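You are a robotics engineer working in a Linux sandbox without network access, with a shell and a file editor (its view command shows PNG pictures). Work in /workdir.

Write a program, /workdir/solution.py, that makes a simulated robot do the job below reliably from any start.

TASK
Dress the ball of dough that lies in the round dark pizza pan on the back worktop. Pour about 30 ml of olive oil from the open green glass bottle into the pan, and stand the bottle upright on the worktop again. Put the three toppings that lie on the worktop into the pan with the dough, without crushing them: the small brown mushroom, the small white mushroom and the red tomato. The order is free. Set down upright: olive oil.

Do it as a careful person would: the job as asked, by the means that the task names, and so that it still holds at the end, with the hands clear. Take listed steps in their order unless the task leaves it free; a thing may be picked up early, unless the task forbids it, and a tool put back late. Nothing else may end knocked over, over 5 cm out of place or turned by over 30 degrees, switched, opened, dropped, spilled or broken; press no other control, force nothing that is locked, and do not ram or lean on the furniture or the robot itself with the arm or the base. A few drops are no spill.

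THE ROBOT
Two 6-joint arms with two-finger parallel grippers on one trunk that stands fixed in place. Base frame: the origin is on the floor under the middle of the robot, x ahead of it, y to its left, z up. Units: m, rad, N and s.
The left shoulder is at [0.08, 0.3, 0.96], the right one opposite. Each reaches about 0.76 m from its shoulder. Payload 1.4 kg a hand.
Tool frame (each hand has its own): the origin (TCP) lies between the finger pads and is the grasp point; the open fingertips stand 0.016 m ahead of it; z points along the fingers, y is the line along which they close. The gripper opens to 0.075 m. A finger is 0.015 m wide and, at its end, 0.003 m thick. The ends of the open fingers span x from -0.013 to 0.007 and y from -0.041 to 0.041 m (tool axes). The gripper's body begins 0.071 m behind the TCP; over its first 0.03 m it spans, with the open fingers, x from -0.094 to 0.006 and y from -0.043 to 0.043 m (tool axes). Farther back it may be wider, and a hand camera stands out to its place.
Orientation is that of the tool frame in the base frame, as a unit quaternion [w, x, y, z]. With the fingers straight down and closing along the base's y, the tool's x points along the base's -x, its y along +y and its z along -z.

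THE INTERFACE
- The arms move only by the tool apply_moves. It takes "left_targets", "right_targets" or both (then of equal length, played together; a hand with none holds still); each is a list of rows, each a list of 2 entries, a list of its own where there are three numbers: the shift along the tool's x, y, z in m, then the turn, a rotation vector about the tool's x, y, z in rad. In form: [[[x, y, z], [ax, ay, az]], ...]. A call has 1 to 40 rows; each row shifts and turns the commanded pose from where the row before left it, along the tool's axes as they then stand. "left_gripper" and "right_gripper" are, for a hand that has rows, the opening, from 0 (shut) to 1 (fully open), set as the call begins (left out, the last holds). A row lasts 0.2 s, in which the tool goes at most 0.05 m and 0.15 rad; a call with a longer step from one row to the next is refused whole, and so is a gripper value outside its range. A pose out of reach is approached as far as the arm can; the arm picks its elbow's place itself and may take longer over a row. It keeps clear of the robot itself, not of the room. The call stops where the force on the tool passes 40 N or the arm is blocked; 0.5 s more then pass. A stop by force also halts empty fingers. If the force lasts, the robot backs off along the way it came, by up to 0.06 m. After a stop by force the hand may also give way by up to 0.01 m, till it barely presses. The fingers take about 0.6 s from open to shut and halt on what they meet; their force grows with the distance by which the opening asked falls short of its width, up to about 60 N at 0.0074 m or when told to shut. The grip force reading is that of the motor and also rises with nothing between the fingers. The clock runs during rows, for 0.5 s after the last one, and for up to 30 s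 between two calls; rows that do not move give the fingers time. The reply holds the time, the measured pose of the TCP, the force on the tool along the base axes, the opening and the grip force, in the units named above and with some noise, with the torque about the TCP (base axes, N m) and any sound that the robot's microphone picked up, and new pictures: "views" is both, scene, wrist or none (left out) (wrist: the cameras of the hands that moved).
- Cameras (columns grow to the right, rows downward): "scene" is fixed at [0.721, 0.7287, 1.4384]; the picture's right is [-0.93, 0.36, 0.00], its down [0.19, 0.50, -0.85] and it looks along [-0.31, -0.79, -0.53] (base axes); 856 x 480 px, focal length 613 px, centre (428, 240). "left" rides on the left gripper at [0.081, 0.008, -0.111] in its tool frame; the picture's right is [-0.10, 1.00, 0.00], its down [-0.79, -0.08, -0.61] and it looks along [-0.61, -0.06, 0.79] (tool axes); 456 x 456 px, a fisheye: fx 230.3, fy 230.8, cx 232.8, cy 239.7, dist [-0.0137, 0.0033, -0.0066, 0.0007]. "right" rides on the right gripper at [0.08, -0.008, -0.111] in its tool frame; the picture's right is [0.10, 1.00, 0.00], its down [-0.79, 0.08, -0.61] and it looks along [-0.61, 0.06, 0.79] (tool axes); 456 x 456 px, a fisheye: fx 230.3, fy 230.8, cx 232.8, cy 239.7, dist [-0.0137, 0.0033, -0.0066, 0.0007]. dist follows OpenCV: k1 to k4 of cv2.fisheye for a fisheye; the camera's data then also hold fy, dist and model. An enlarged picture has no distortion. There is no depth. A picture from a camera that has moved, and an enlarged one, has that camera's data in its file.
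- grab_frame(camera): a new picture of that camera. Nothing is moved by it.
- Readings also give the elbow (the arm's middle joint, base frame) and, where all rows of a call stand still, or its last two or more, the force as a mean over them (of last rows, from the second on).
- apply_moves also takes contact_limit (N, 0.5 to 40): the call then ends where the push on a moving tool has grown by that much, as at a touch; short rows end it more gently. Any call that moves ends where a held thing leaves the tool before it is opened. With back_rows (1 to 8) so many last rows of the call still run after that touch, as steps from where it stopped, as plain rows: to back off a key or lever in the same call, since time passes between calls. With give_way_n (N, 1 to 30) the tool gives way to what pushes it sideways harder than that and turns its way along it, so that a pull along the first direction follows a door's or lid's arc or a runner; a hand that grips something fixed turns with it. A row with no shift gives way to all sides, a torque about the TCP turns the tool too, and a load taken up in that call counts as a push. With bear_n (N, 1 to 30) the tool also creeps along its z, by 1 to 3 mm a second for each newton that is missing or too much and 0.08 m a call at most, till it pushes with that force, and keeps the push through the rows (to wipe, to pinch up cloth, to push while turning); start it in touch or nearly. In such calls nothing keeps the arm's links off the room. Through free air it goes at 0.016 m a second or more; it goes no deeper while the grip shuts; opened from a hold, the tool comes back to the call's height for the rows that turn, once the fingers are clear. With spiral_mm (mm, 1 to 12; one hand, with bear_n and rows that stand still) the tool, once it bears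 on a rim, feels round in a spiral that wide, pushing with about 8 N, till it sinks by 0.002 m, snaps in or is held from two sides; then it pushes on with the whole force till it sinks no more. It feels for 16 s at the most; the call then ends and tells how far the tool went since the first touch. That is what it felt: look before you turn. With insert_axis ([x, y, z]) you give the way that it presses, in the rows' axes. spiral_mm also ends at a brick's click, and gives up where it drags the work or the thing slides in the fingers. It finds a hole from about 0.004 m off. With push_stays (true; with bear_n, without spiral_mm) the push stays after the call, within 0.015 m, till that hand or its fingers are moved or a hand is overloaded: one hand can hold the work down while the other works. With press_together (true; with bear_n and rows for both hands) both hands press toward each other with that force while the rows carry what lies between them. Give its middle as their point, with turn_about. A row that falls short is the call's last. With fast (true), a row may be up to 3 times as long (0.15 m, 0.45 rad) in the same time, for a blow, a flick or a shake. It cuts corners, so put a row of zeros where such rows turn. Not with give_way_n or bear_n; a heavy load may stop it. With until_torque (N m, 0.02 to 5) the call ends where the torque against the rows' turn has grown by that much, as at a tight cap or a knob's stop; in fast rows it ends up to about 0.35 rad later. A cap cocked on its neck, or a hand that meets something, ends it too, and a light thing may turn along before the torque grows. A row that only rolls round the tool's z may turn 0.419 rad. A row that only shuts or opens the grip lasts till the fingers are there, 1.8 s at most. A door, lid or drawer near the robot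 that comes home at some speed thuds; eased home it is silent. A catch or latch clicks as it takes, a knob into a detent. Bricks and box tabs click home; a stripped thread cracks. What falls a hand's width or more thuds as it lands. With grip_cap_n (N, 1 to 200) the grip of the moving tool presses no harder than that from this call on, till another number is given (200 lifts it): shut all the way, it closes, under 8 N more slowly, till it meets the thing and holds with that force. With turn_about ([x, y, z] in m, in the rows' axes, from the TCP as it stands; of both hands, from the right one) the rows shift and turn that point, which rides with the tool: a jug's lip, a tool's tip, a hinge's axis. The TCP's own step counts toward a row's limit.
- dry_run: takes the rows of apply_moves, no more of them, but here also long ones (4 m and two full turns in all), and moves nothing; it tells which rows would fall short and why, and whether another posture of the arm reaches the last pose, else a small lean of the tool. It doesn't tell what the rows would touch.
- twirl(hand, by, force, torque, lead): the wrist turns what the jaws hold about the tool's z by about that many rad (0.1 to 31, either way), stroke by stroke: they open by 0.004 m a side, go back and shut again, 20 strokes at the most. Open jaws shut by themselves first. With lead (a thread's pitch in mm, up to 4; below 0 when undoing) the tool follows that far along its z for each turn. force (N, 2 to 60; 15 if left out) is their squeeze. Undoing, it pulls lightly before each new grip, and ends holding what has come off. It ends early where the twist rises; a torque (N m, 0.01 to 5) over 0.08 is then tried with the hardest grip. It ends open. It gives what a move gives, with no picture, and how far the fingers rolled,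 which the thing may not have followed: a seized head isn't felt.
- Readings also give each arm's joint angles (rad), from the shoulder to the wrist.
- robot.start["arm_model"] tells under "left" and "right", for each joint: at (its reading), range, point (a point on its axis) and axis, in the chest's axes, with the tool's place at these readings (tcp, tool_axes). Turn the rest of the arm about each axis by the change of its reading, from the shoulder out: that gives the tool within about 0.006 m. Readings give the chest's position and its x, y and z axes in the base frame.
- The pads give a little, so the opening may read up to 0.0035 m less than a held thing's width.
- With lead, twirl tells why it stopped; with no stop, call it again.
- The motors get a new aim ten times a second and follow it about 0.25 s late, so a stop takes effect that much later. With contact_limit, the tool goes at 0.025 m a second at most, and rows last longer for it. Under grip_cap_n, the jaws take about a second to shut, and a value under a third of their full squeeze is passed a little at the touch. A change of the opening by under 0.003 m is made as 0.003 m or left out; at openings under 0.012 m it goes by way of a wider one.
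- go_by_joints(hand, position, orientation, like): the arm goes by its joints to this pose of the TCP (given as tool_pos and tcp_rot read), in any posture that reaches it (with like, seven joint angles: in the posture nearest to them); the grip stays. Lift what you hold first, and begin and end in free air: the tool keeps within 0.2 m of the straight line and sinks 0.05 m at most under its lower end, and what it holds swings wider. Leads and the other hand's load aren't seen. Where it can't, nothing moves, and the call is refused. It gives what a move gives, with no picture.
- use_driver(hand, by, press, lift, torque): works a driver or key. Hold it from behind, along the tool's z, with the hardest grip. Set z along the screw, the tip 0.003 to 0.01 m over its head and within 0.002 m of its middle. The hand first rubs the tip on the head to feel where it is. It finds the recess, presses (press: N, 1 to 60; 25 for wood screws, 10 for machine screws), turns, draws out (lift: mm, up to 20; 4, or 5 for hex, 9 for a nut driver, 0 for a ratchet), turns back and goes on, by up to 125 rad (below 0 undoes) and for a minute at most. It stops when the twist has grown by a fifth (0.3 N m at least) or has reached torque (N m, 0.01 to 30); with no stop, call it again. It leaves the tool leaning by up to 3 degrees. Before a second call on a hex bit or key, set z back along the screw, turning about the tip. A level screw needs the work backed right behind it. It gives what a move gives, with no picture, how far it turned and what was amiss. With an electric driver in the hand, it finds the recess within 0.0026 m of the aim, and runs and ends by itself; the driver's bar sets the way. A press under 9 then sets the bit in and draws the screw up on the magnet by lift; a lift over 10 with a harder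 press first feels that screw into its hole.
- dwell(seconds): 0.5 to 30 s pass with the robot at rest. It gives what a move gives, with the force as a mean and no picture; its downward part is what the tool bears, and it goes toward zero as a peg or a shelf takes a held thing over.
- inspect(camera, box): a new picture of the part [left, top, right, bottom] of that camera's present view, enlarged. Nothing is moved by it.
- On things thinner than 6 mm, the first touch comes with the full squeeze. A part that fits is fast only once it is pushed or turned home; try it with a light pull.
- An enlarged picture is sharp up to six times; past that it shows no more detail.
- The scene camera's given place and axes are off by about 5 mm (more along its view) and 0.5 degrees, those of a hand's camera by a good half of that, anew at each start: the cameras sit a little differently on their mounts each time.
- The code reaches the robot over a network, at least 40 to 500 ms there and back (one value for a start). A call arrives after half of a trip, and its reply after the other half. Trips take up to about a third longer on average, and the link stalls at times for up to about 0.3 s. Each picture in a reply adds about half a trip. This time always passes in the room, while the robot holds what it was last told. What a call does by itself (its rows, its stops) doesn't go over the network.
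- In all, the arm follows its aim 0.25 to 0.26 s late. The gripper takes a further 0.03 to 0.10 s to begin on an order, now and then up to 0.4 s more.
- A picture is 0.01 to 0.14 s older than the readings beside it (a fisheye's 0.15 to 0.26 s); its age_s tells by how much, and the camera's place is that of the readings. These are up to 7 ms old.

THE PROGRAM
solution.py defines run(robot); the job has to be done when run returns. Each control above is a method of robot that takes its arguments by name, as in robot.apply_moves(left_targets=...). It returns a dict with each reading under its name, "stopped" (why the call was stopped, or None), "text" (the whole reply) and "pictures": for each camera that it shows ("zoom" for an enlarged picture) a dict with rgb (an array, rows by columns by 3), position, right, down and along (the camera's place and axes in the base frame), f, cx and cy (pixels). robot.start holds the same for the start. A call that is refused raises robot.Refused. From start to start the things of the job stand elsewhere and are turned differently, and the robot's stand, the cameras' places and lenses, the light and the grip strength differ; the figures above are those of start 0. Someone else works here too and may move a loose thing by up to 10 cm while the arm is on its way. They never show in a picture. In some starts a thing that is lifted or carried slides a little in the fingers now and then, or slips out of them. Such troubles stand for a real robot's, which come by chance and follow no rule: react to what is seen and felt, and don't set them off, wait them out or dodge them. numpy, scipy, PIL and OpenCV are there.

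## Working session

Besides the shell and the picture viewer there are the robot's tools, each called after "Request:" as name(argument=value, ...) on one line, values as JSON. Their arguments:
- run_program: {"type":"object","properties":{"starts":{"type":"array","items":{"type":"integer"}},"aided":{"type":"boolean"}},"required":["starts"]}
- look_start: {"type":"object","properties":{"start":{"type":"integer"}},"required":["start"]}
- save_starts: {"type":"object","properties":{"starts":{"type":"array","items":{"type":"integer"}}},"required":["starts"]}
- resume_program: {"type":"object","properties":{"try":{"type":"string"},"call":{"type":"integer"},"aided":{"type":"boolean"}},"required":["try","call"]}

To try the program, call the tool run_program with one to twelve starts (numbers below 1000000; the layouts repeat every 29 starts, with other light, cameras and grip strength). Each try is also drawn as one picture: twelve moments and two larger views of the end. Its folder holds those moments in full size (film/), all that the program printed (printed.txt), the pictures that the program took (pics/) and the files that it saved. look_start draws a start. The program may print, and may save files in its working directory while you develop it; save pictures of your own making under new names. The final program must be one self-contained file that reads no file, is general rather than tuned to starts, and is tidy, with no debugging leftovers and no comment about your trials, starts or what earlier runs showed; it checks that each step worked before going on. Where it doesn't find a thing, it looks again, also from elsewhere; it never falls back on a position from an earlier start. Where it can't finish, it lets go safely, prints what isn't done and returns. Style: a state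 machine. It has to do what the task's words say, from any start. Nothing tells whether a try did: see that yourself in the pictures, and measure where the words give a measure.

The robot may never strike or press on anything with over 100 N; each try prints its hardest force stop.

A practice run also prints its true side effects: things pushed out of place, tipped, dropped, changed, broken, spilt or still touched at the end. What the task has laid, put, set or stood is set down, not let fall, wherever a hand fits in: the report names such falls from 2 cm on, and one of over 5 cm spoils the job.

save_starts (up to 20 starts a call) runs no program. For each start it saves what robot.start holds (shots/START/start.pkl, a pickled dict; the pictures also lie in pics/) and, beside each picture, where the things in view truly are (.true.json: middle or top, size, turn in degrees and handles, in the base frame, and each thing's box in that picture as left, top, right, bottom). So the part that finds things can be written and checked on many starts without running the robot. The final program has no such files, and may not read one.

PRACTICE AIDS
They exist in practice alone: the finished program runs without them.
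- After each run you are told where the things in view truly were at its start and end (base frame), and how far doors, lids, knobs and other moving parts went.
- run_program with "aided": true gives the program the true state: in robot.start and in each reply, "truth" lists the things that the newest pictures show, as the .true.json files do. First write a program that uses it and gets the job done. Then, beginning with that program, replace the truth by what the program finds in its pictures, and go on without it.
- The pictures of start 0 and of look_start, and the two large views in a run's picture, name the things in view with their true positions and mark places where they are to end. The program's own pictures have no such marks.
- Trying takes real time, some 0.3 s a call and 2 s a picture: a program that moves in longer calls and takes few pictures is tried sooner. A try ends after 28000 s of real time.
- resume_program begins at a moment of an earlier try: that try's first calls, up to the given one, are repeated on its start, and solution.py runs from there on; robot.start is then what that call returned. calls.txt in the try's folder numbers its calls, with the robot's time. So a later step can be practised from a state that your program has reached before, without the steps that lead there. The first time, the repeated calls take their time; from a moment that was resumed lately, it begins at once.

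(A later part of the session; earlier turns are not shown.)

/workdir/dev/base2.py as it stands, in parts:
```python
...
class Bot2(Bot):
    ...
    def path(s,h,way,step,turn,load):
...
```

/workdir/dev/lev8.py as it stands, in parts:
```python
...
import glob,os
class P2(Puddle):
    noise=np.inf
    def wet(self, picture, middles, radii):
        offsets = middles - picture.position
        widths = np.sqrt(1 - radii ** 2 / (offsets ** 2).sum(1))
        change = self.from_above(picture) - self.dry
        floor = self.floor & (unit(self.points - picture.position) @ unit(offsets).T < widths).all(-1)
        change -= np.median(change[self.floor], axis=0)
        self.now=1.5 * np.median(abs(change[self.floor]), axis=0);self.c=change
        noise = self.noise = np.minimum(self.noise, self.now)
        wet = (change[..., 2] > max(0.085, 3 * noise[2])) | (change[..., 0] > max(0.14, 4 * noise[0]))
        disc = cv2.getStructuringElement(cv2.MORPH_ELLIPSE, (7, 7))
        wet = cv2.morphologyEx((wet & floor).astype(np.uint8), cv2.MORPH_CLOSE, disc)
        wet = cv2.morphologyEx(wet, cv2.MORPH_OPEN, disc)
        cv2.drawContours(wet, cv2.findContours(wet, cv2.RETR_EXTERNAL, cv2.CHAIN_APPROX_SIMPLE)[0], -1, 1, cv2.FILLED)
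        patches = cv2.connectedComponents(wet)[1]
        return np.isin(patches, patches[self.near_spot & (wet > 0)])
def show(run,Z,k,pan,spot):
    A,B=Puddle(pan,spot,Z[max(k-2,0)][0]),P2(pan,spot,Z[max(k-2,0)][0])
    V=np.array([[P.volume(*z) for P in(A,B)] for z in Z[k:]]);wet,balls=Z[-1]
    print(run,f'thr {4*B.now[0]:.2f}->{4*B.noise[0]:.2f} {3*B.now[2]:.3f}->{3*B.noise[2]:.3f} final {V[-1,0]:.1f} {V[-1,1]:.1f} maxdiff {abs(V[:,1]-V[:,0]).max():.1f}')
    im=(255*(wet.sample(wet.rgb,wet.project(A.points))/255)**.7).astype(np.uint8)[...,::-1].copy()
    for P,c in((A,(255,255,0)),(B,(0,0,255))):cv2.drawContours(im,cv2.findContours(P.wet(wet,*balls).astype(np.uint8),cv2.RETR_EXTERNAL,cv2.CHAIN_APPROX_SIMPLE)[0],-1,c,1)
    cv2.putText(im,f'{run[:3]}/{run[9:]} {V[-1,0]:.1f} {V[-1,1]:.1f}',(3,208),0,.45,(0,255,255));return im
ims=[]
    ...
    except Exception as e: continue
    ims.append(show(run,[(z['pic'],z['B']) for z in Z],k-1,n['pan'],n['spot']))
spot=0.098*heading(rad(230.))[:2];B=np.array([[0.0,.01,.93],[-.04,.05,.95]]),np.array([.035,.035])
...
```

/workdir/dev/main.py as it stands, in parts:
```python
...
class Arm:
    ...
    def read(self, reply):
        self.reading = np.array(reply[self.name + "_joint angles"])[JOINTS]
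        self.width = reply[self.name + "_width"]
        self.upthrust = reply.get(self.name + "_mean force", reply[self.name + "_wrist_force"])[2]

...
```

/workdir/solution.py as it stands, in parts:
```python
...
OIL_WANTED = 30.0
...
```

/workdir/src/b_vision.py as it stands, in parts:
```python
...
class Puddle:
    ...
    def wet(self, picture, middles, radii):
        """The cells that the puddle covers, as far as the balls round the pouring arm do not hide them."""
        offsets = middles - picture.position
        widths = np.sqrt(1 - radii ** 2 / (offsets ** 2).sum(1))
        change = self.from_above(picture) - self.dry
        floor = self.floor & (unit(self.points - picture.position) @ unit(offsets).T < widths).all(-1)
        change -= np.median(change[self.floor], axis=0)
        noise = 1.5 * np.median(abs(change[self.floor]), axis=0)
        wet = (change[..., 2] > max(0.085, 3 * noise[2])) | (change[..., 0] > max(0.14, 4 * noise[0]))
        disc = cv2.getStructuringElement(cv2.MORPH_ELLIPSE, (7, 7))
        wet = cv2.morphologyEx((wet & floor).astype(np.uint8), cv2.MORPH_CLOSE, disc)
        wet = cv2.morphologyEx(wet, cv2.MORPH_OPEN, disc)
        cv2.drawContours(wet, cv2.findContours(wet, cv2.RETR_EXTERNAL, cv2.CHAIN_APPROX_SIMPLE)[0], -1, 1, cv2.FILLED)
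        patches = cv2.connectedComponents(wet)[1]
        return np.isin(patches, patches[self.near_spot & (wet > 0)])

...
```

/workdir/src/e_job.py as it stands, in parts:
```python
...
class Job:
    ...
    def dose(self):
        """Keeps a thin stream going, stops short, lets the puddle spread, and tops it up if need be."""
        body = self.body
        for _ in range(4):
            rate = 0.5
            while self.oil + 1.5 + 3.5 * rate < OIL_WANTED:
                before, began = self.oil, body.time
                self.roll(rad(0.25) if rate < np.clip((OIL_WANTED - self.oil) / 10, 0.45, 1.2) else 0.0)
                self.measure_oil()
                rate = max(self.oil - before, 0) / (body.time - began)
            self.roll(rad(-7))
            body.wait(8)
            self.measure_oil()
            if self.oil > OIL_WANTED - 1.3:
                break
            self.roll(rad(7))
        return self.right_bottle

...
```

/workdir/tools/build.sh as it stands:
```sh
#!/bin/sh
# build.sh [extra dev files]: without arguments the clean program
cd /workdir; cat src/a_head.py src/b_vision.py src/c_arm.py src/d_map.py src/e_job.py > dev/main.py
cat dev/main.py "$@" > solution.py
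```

View /workdir/view/c.png

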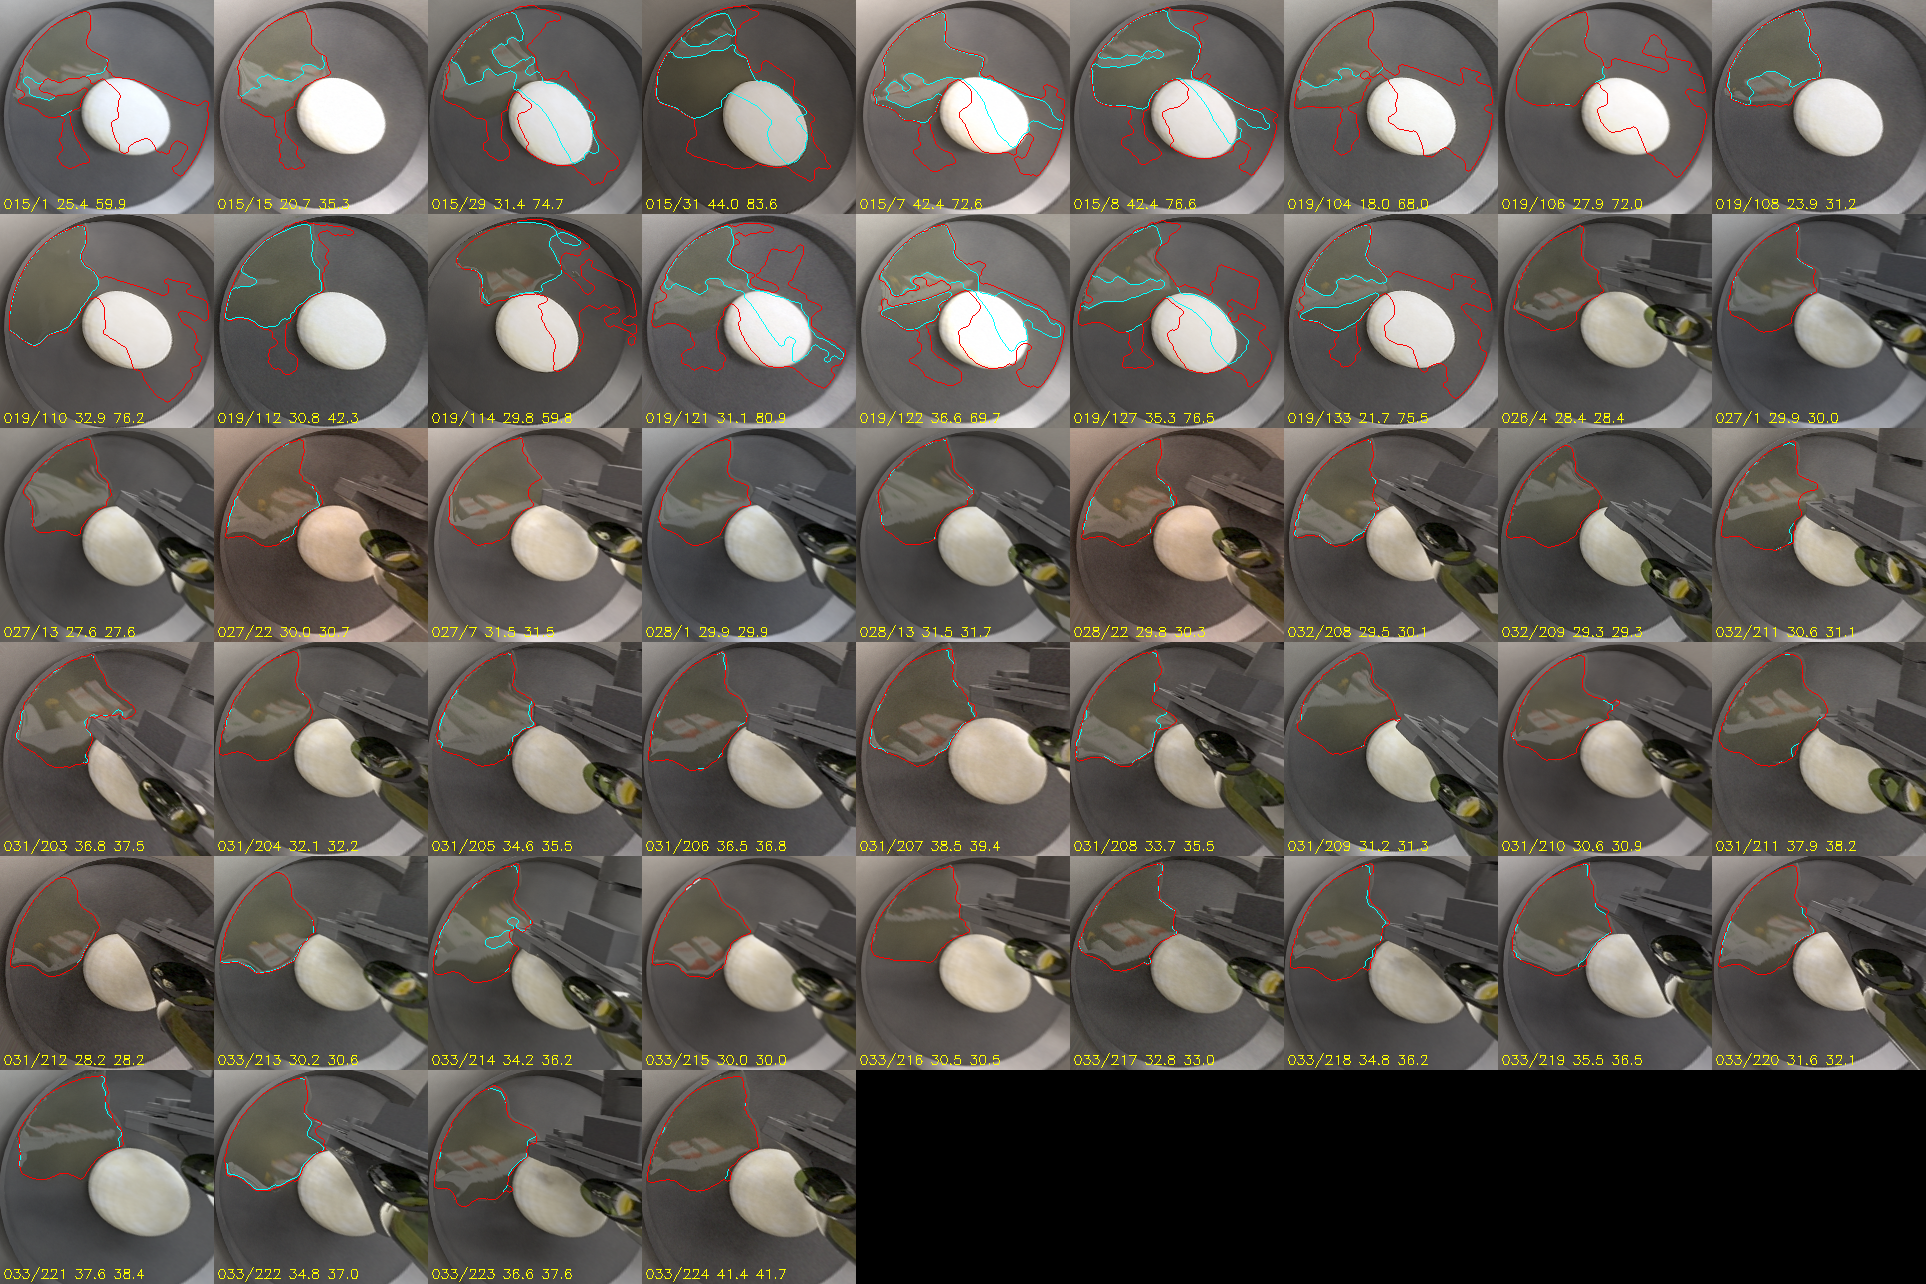

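```bash
cd /workdir; python - <<'E'
s=open('dev/lev8.py').read()
s=s.replace("noise = self.noise = np.minimum(self.noise, self.now)","noise = self.noise = np.minimum(self.now,[CAP/4,1,1])").replace("class P2","CAP=float(sys.argv[1])\nclass P2")
s=s.replace("    ims.append(show(run,[(z['pic'],z['B']) for z in Z],k-1","    Z=Z[:max(i for i,z in enumerate(Z) if z['note']['state']=='dose' and z['tilt']>75)+1]\n    ims.append(show(run,[(z['pic'],z['B']) for z in Z],k-1")
open('dev/lev9.py','w').write(s)
E
python dev/lev9.py 0.14 | cut -d' ' -f1,3,5- > /tmp/a; python dev/lev9.py 0.18 | cut -d' ' -f7- > /tmp/b; paste /tmp/a /tmp/b
```

```text
015_start1 0.12->0.12 final 30.0 30.0 maxdiff 0.0	30.0 maxdiff 0.0
015_start15 0.21->0.14 final 29.3 29.7 maxdiff 0.6	29.4 maxdiff 0.1
015_start29 0.12->0.12 final 29.4 29.4 maxdiff 0.1	29.4 maxdiff 0.0
015_start31 0.14->0.14 final 29.8 29.8 maxdiff 0.0	29.8 maxdiff 0.0
015_start7 0.11->0.11 final 28.9 28.9 maxdiff 0.0	28.9 maxdiff 0.0
015_start8 0.18->0.14 final 31.7 32.0 maxdiff 0.3	31.7 maxdiff 0.0
019_start104 0.17->0.14 final 25.8 25.8 maxdiff 0.0	25.8 maxdiff 0.0
019_start106 0.14->0.14 final 25.2 25.2 maxdiff 0.0	25.2 maxdiff 0.0
019_start108 0.22->0.14 final 28.9 29.6 maxdiff 0.7	29.3 maxdiff 0.4
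019_start110 0.24->0.14 final 30.1 31.0 maxdiff 0.9	30.6 maxdiff 0.5
019_start112 0.23->0.14 final 32.9 33.8 maxdiff 1.0	33.2 maxdiff 0.3
019_start114 0.10->0.10 final 28.7 28.7 maxdiff 0.0	28.7 maxdiff 0.0
019_start121 0.20->0.14 final 28.5 28.9 maxdiff 1.7	28.6 maxdiff 0.0
019_start122 0.16->0.14 final 29.7 29.8 maxdiff 0.1	29.7 maxdiff 0.0
019_start127 0.22->0.14 final 29.8 30.2 maxdiff 0.4	30.1 maxdiff 0.2
019_start133 0.19->0.14 final 27.5 27.7 maxdiff 0.2	27.5 maxdiff 0.0
026_start4 0.13->0.13 final 28.4 28.4 maxdiff 0.0	28.4 maxdiff 0.0
027_start1 0.16->0.14 final 29.9 30.0 maxdiff 0.3	29.9 maxdiff 0.0
027_start13 0.13->0.13 final 27.6 27.6 maxdiff 0.0	27.6 maxdiff 0.0
027_start22 0.22->0.14 final 30.0 30.7 maxdiff 0.7	30.2 maxdiff 0.2
027_start7 0.12->0.12 final 31.5 31.5 maxdiff 0.0	31.5 maxdiff 0.0
028_start1 0.13->0.13 final 29.9 29.9 maxdiff 0.0	29.9 maxdiff 0.0
028_start13 0.18->0.14 final 31.5 31.7 maxdiff 0.2	31.5 maxdiff 0.0
028_start22 0.21->0.14 final 29.8 30.3 maxdiff 0.5	29.9 maxdiff 0.1
032_start208 0.22->0.14 final 29.5 30.1 maxdiff 0.6	29.7 maxdiff 0.2
032_start209 0.15->0.14 final 29.3 29.3 maxdiff 0.0	29.3 maxdiff 0.0
032_start211 0.21->0.14 final 30.6 31.1 maxdiff 0.5	30.8 maxdiff 0.2
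031_start203 0.18->0.14 final 36.8 37.5 maxdiff 1.0	36.9 maxdiff 0.6
031_start204 0.18->0.14 final 32.1 32.2 maxdiff 0.1	32.1 maxdiff 0.0
031_start205 0.31->0.14 final 34.6 35.7 maxdiff 1.1	35.4 maxdiff 0.7
031_start206 0.19->0.14 final 36.5 36.8 maxdiff 0.4	36.5 maxdiff 0.0
031_start207 0.23->0.14 final 38.5 39.4 maxdiff 0.9	38.7 maxdiff 0.2
031_start208 0.25->0.14 final 33.7 35.5 maxdiff 1.8	35.1 maxdiff 1.4
031_start209 0.15->0.14 final 31.2 31.3 maxdiff 0.0	31.2 maxdiff 0.0
031_start210 0.15->0.14 final 30.6 30.9 maxdiff 0.3	30.6 maxdiff 0.0
031_start211 0.18->0.14 final 37.9 38.2 maxdiff 0.3	37.9 maxdiff 0.0
031_start212 0.20->0.14 final 28.2 28.2 maxdiff 0.1	28.2 maxdiff 0.0
033_start213 0.21->0.14 final 30.2 30.6 maxdiff 0.4	30.4 maxdiff 0.2
033_start214 0.23->0.14 final 34.2 36.2 maxdiff 2.0	35.9 maxdiff 1.8
033_start215 0.12->0.12 final 30.0 30.0 maxdiff 0.0	30.0 maxdiff 0.0
033_start216 0.14->0.14 final 30.5 30.5 maxdiff 0.1	30.5 maxdiff 0.0
033_start217 0.15->0.14 final 32.8 33.0 maxdiff 0.3	32.8 maxdiff 0.0
033_start218 0.23->0.14 final 34.8 36.2 maxdiff 1.4	35.6 maxdiff 0.8
033_start219 0.24->0.14 final 35.5 36.5 maxdiff 0.9	35.8 maxdiff 0.3
033_start220 0.22->0.14 final 31.6 32.1 maxdiff 0.4	31.7 maxdiff 0.1
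033_start221 0.19->0.14 final 37.6 38.4 maxdiff 0.8	37.7 maxdiff 0.1
033_start222 0.32->0.14 final 34.8 37.0 maxdiff 2.2	35.6 maxdiff 0.8
033_start223 0.29->0.14 final 36.6 37.6 maxdiff 1.0	37.2 maxdiff 0.6
033_start224 0.28->0.14 final 41.4 41.7 maxdiff 0.5	41.4 maxdiff 0.1
```

View /workdir/view/c.png

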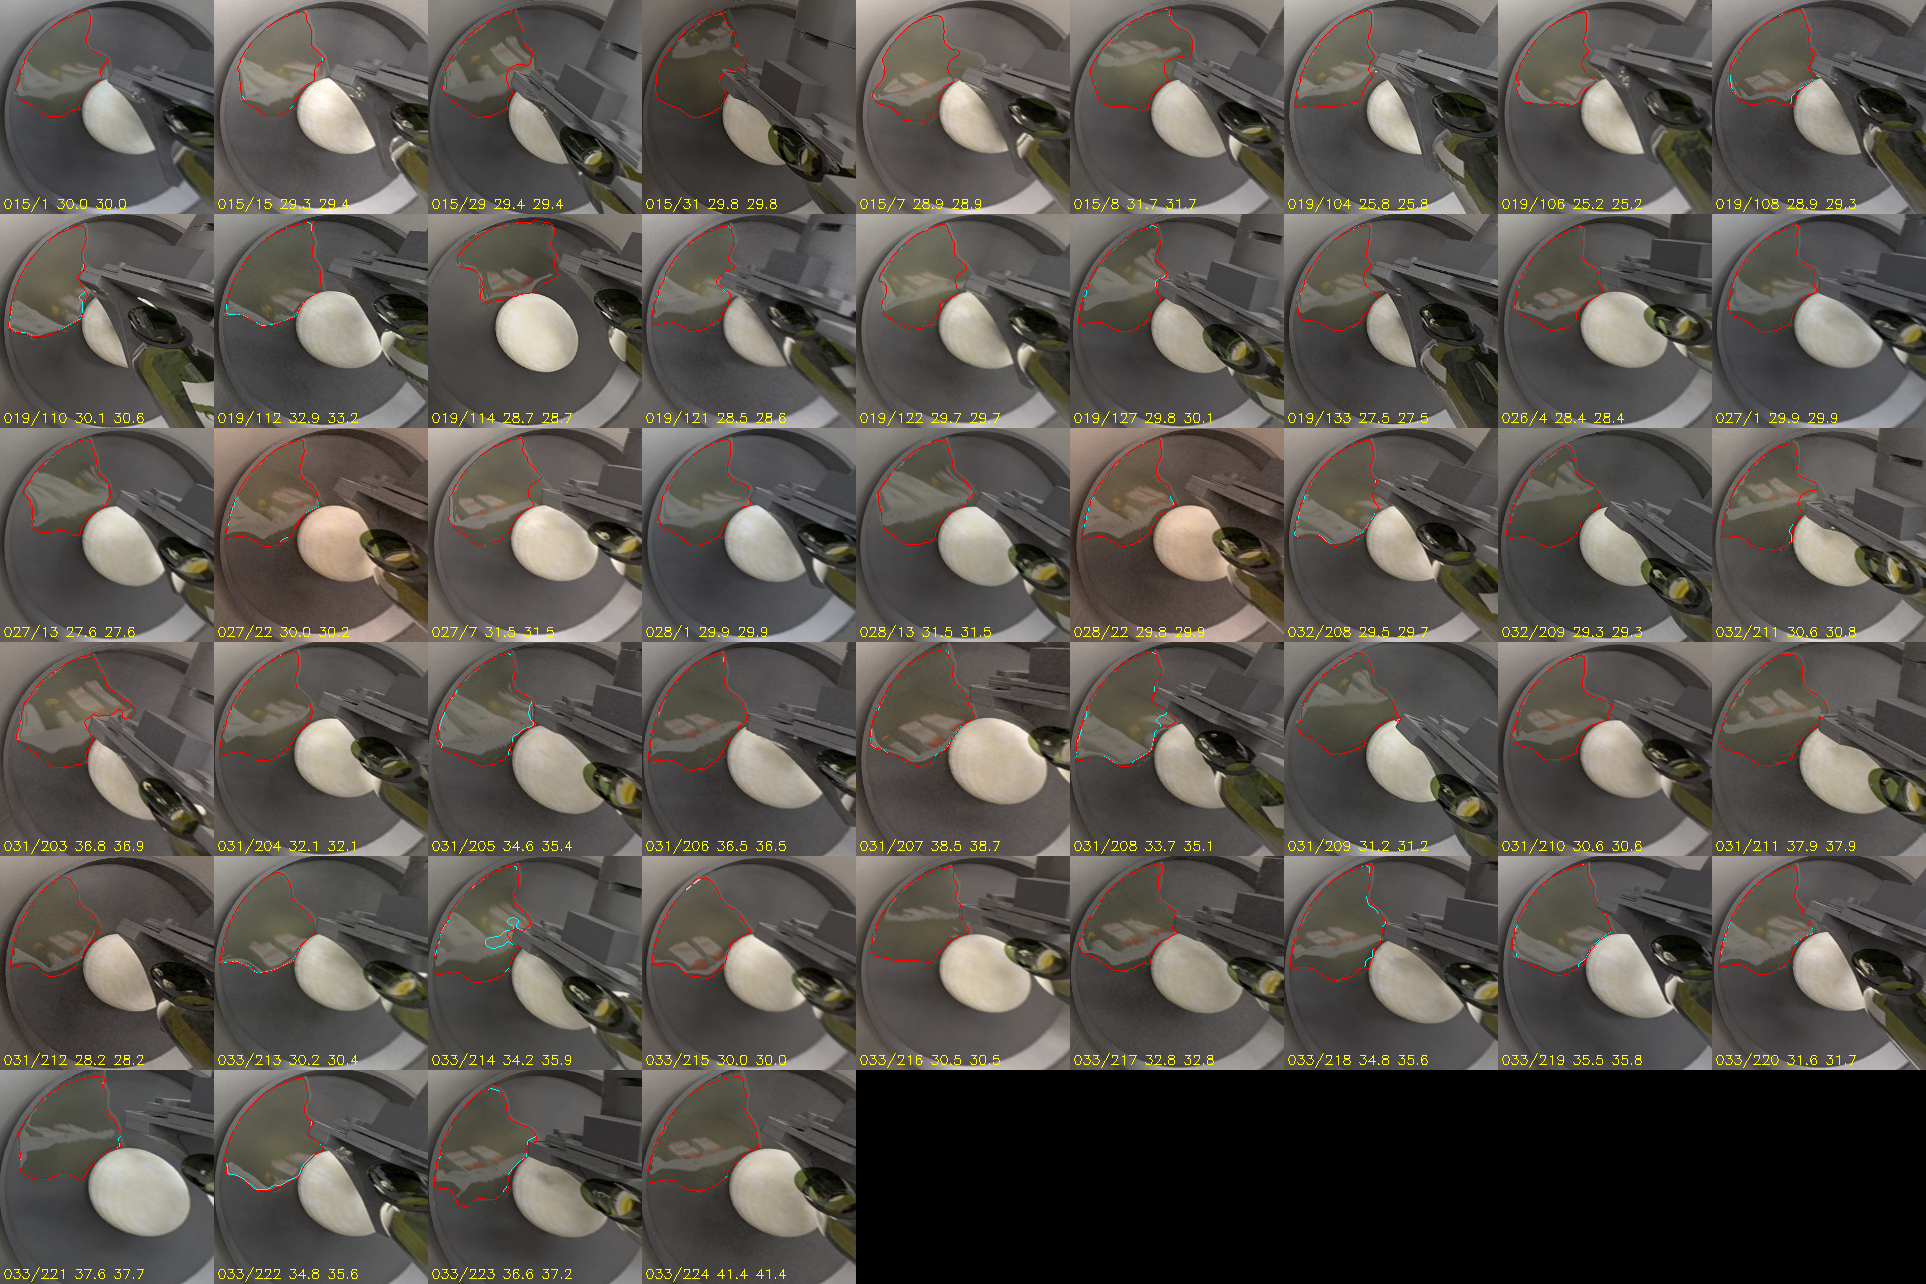

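```bash
cd /workdir; cat dev/ed.py; python - <<'E'
import sys;sys.path.insert(0,'dev')
def rep(f,a,b):
    s=open(f).read();assert s.count(a)==1,(f,a);open(f,'w').write(s.replace(a,b))
rep('src/b_vision.py',"(change[..., 0] > max(0.14, 4 * noise[0]))","(change[..., 0] > np.clip(4 * noise[0], 0.14, 0.18))")
rep('src/e_job.py',"            rate = 0.5\n","            rate = 0.0\n")
rep('src/e_job.py',"if self.oil > OIL_WANTED - 1.3:","if self.oil + 1.5 >= OIL_WANTED:")
E
tools/build.sh; diff solution.py /tmp/sol_v2.py; awk 'length>120' solution.py; python -m pyflakes solution.py 2>&1 | head; cp solution.py /tmp/sol_v3.py
```

```text
def sub(path,*pairs):
    s=open(path).read()
    for a,b in pairs:
        assert s.count(a)==1,(path,a,s.count(a))
        s=s.replace(a,b)
    open(path,'w').write(s)
469c469
<         wet = (change[..., 2] > max(0.085, 3 * noise[2])) | (change[..., 0] > np.clip(4 * noise[0], 0.14, 0.18))
---
>         wet = (change[..., 2] > max(0.085, 3 * noise[2])) | (change[..., 0] > max(0.14, 4 * noise[0]))
1433c1433
<             rate = 0.0
---
>             rate = 0.5
1442c1442
<             if self.oil + 1.5 >= OIL_WANTED:
---
>             if self.oil > OIL_WANTED - 1.3:
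python3.13: No module named pyflakes
```

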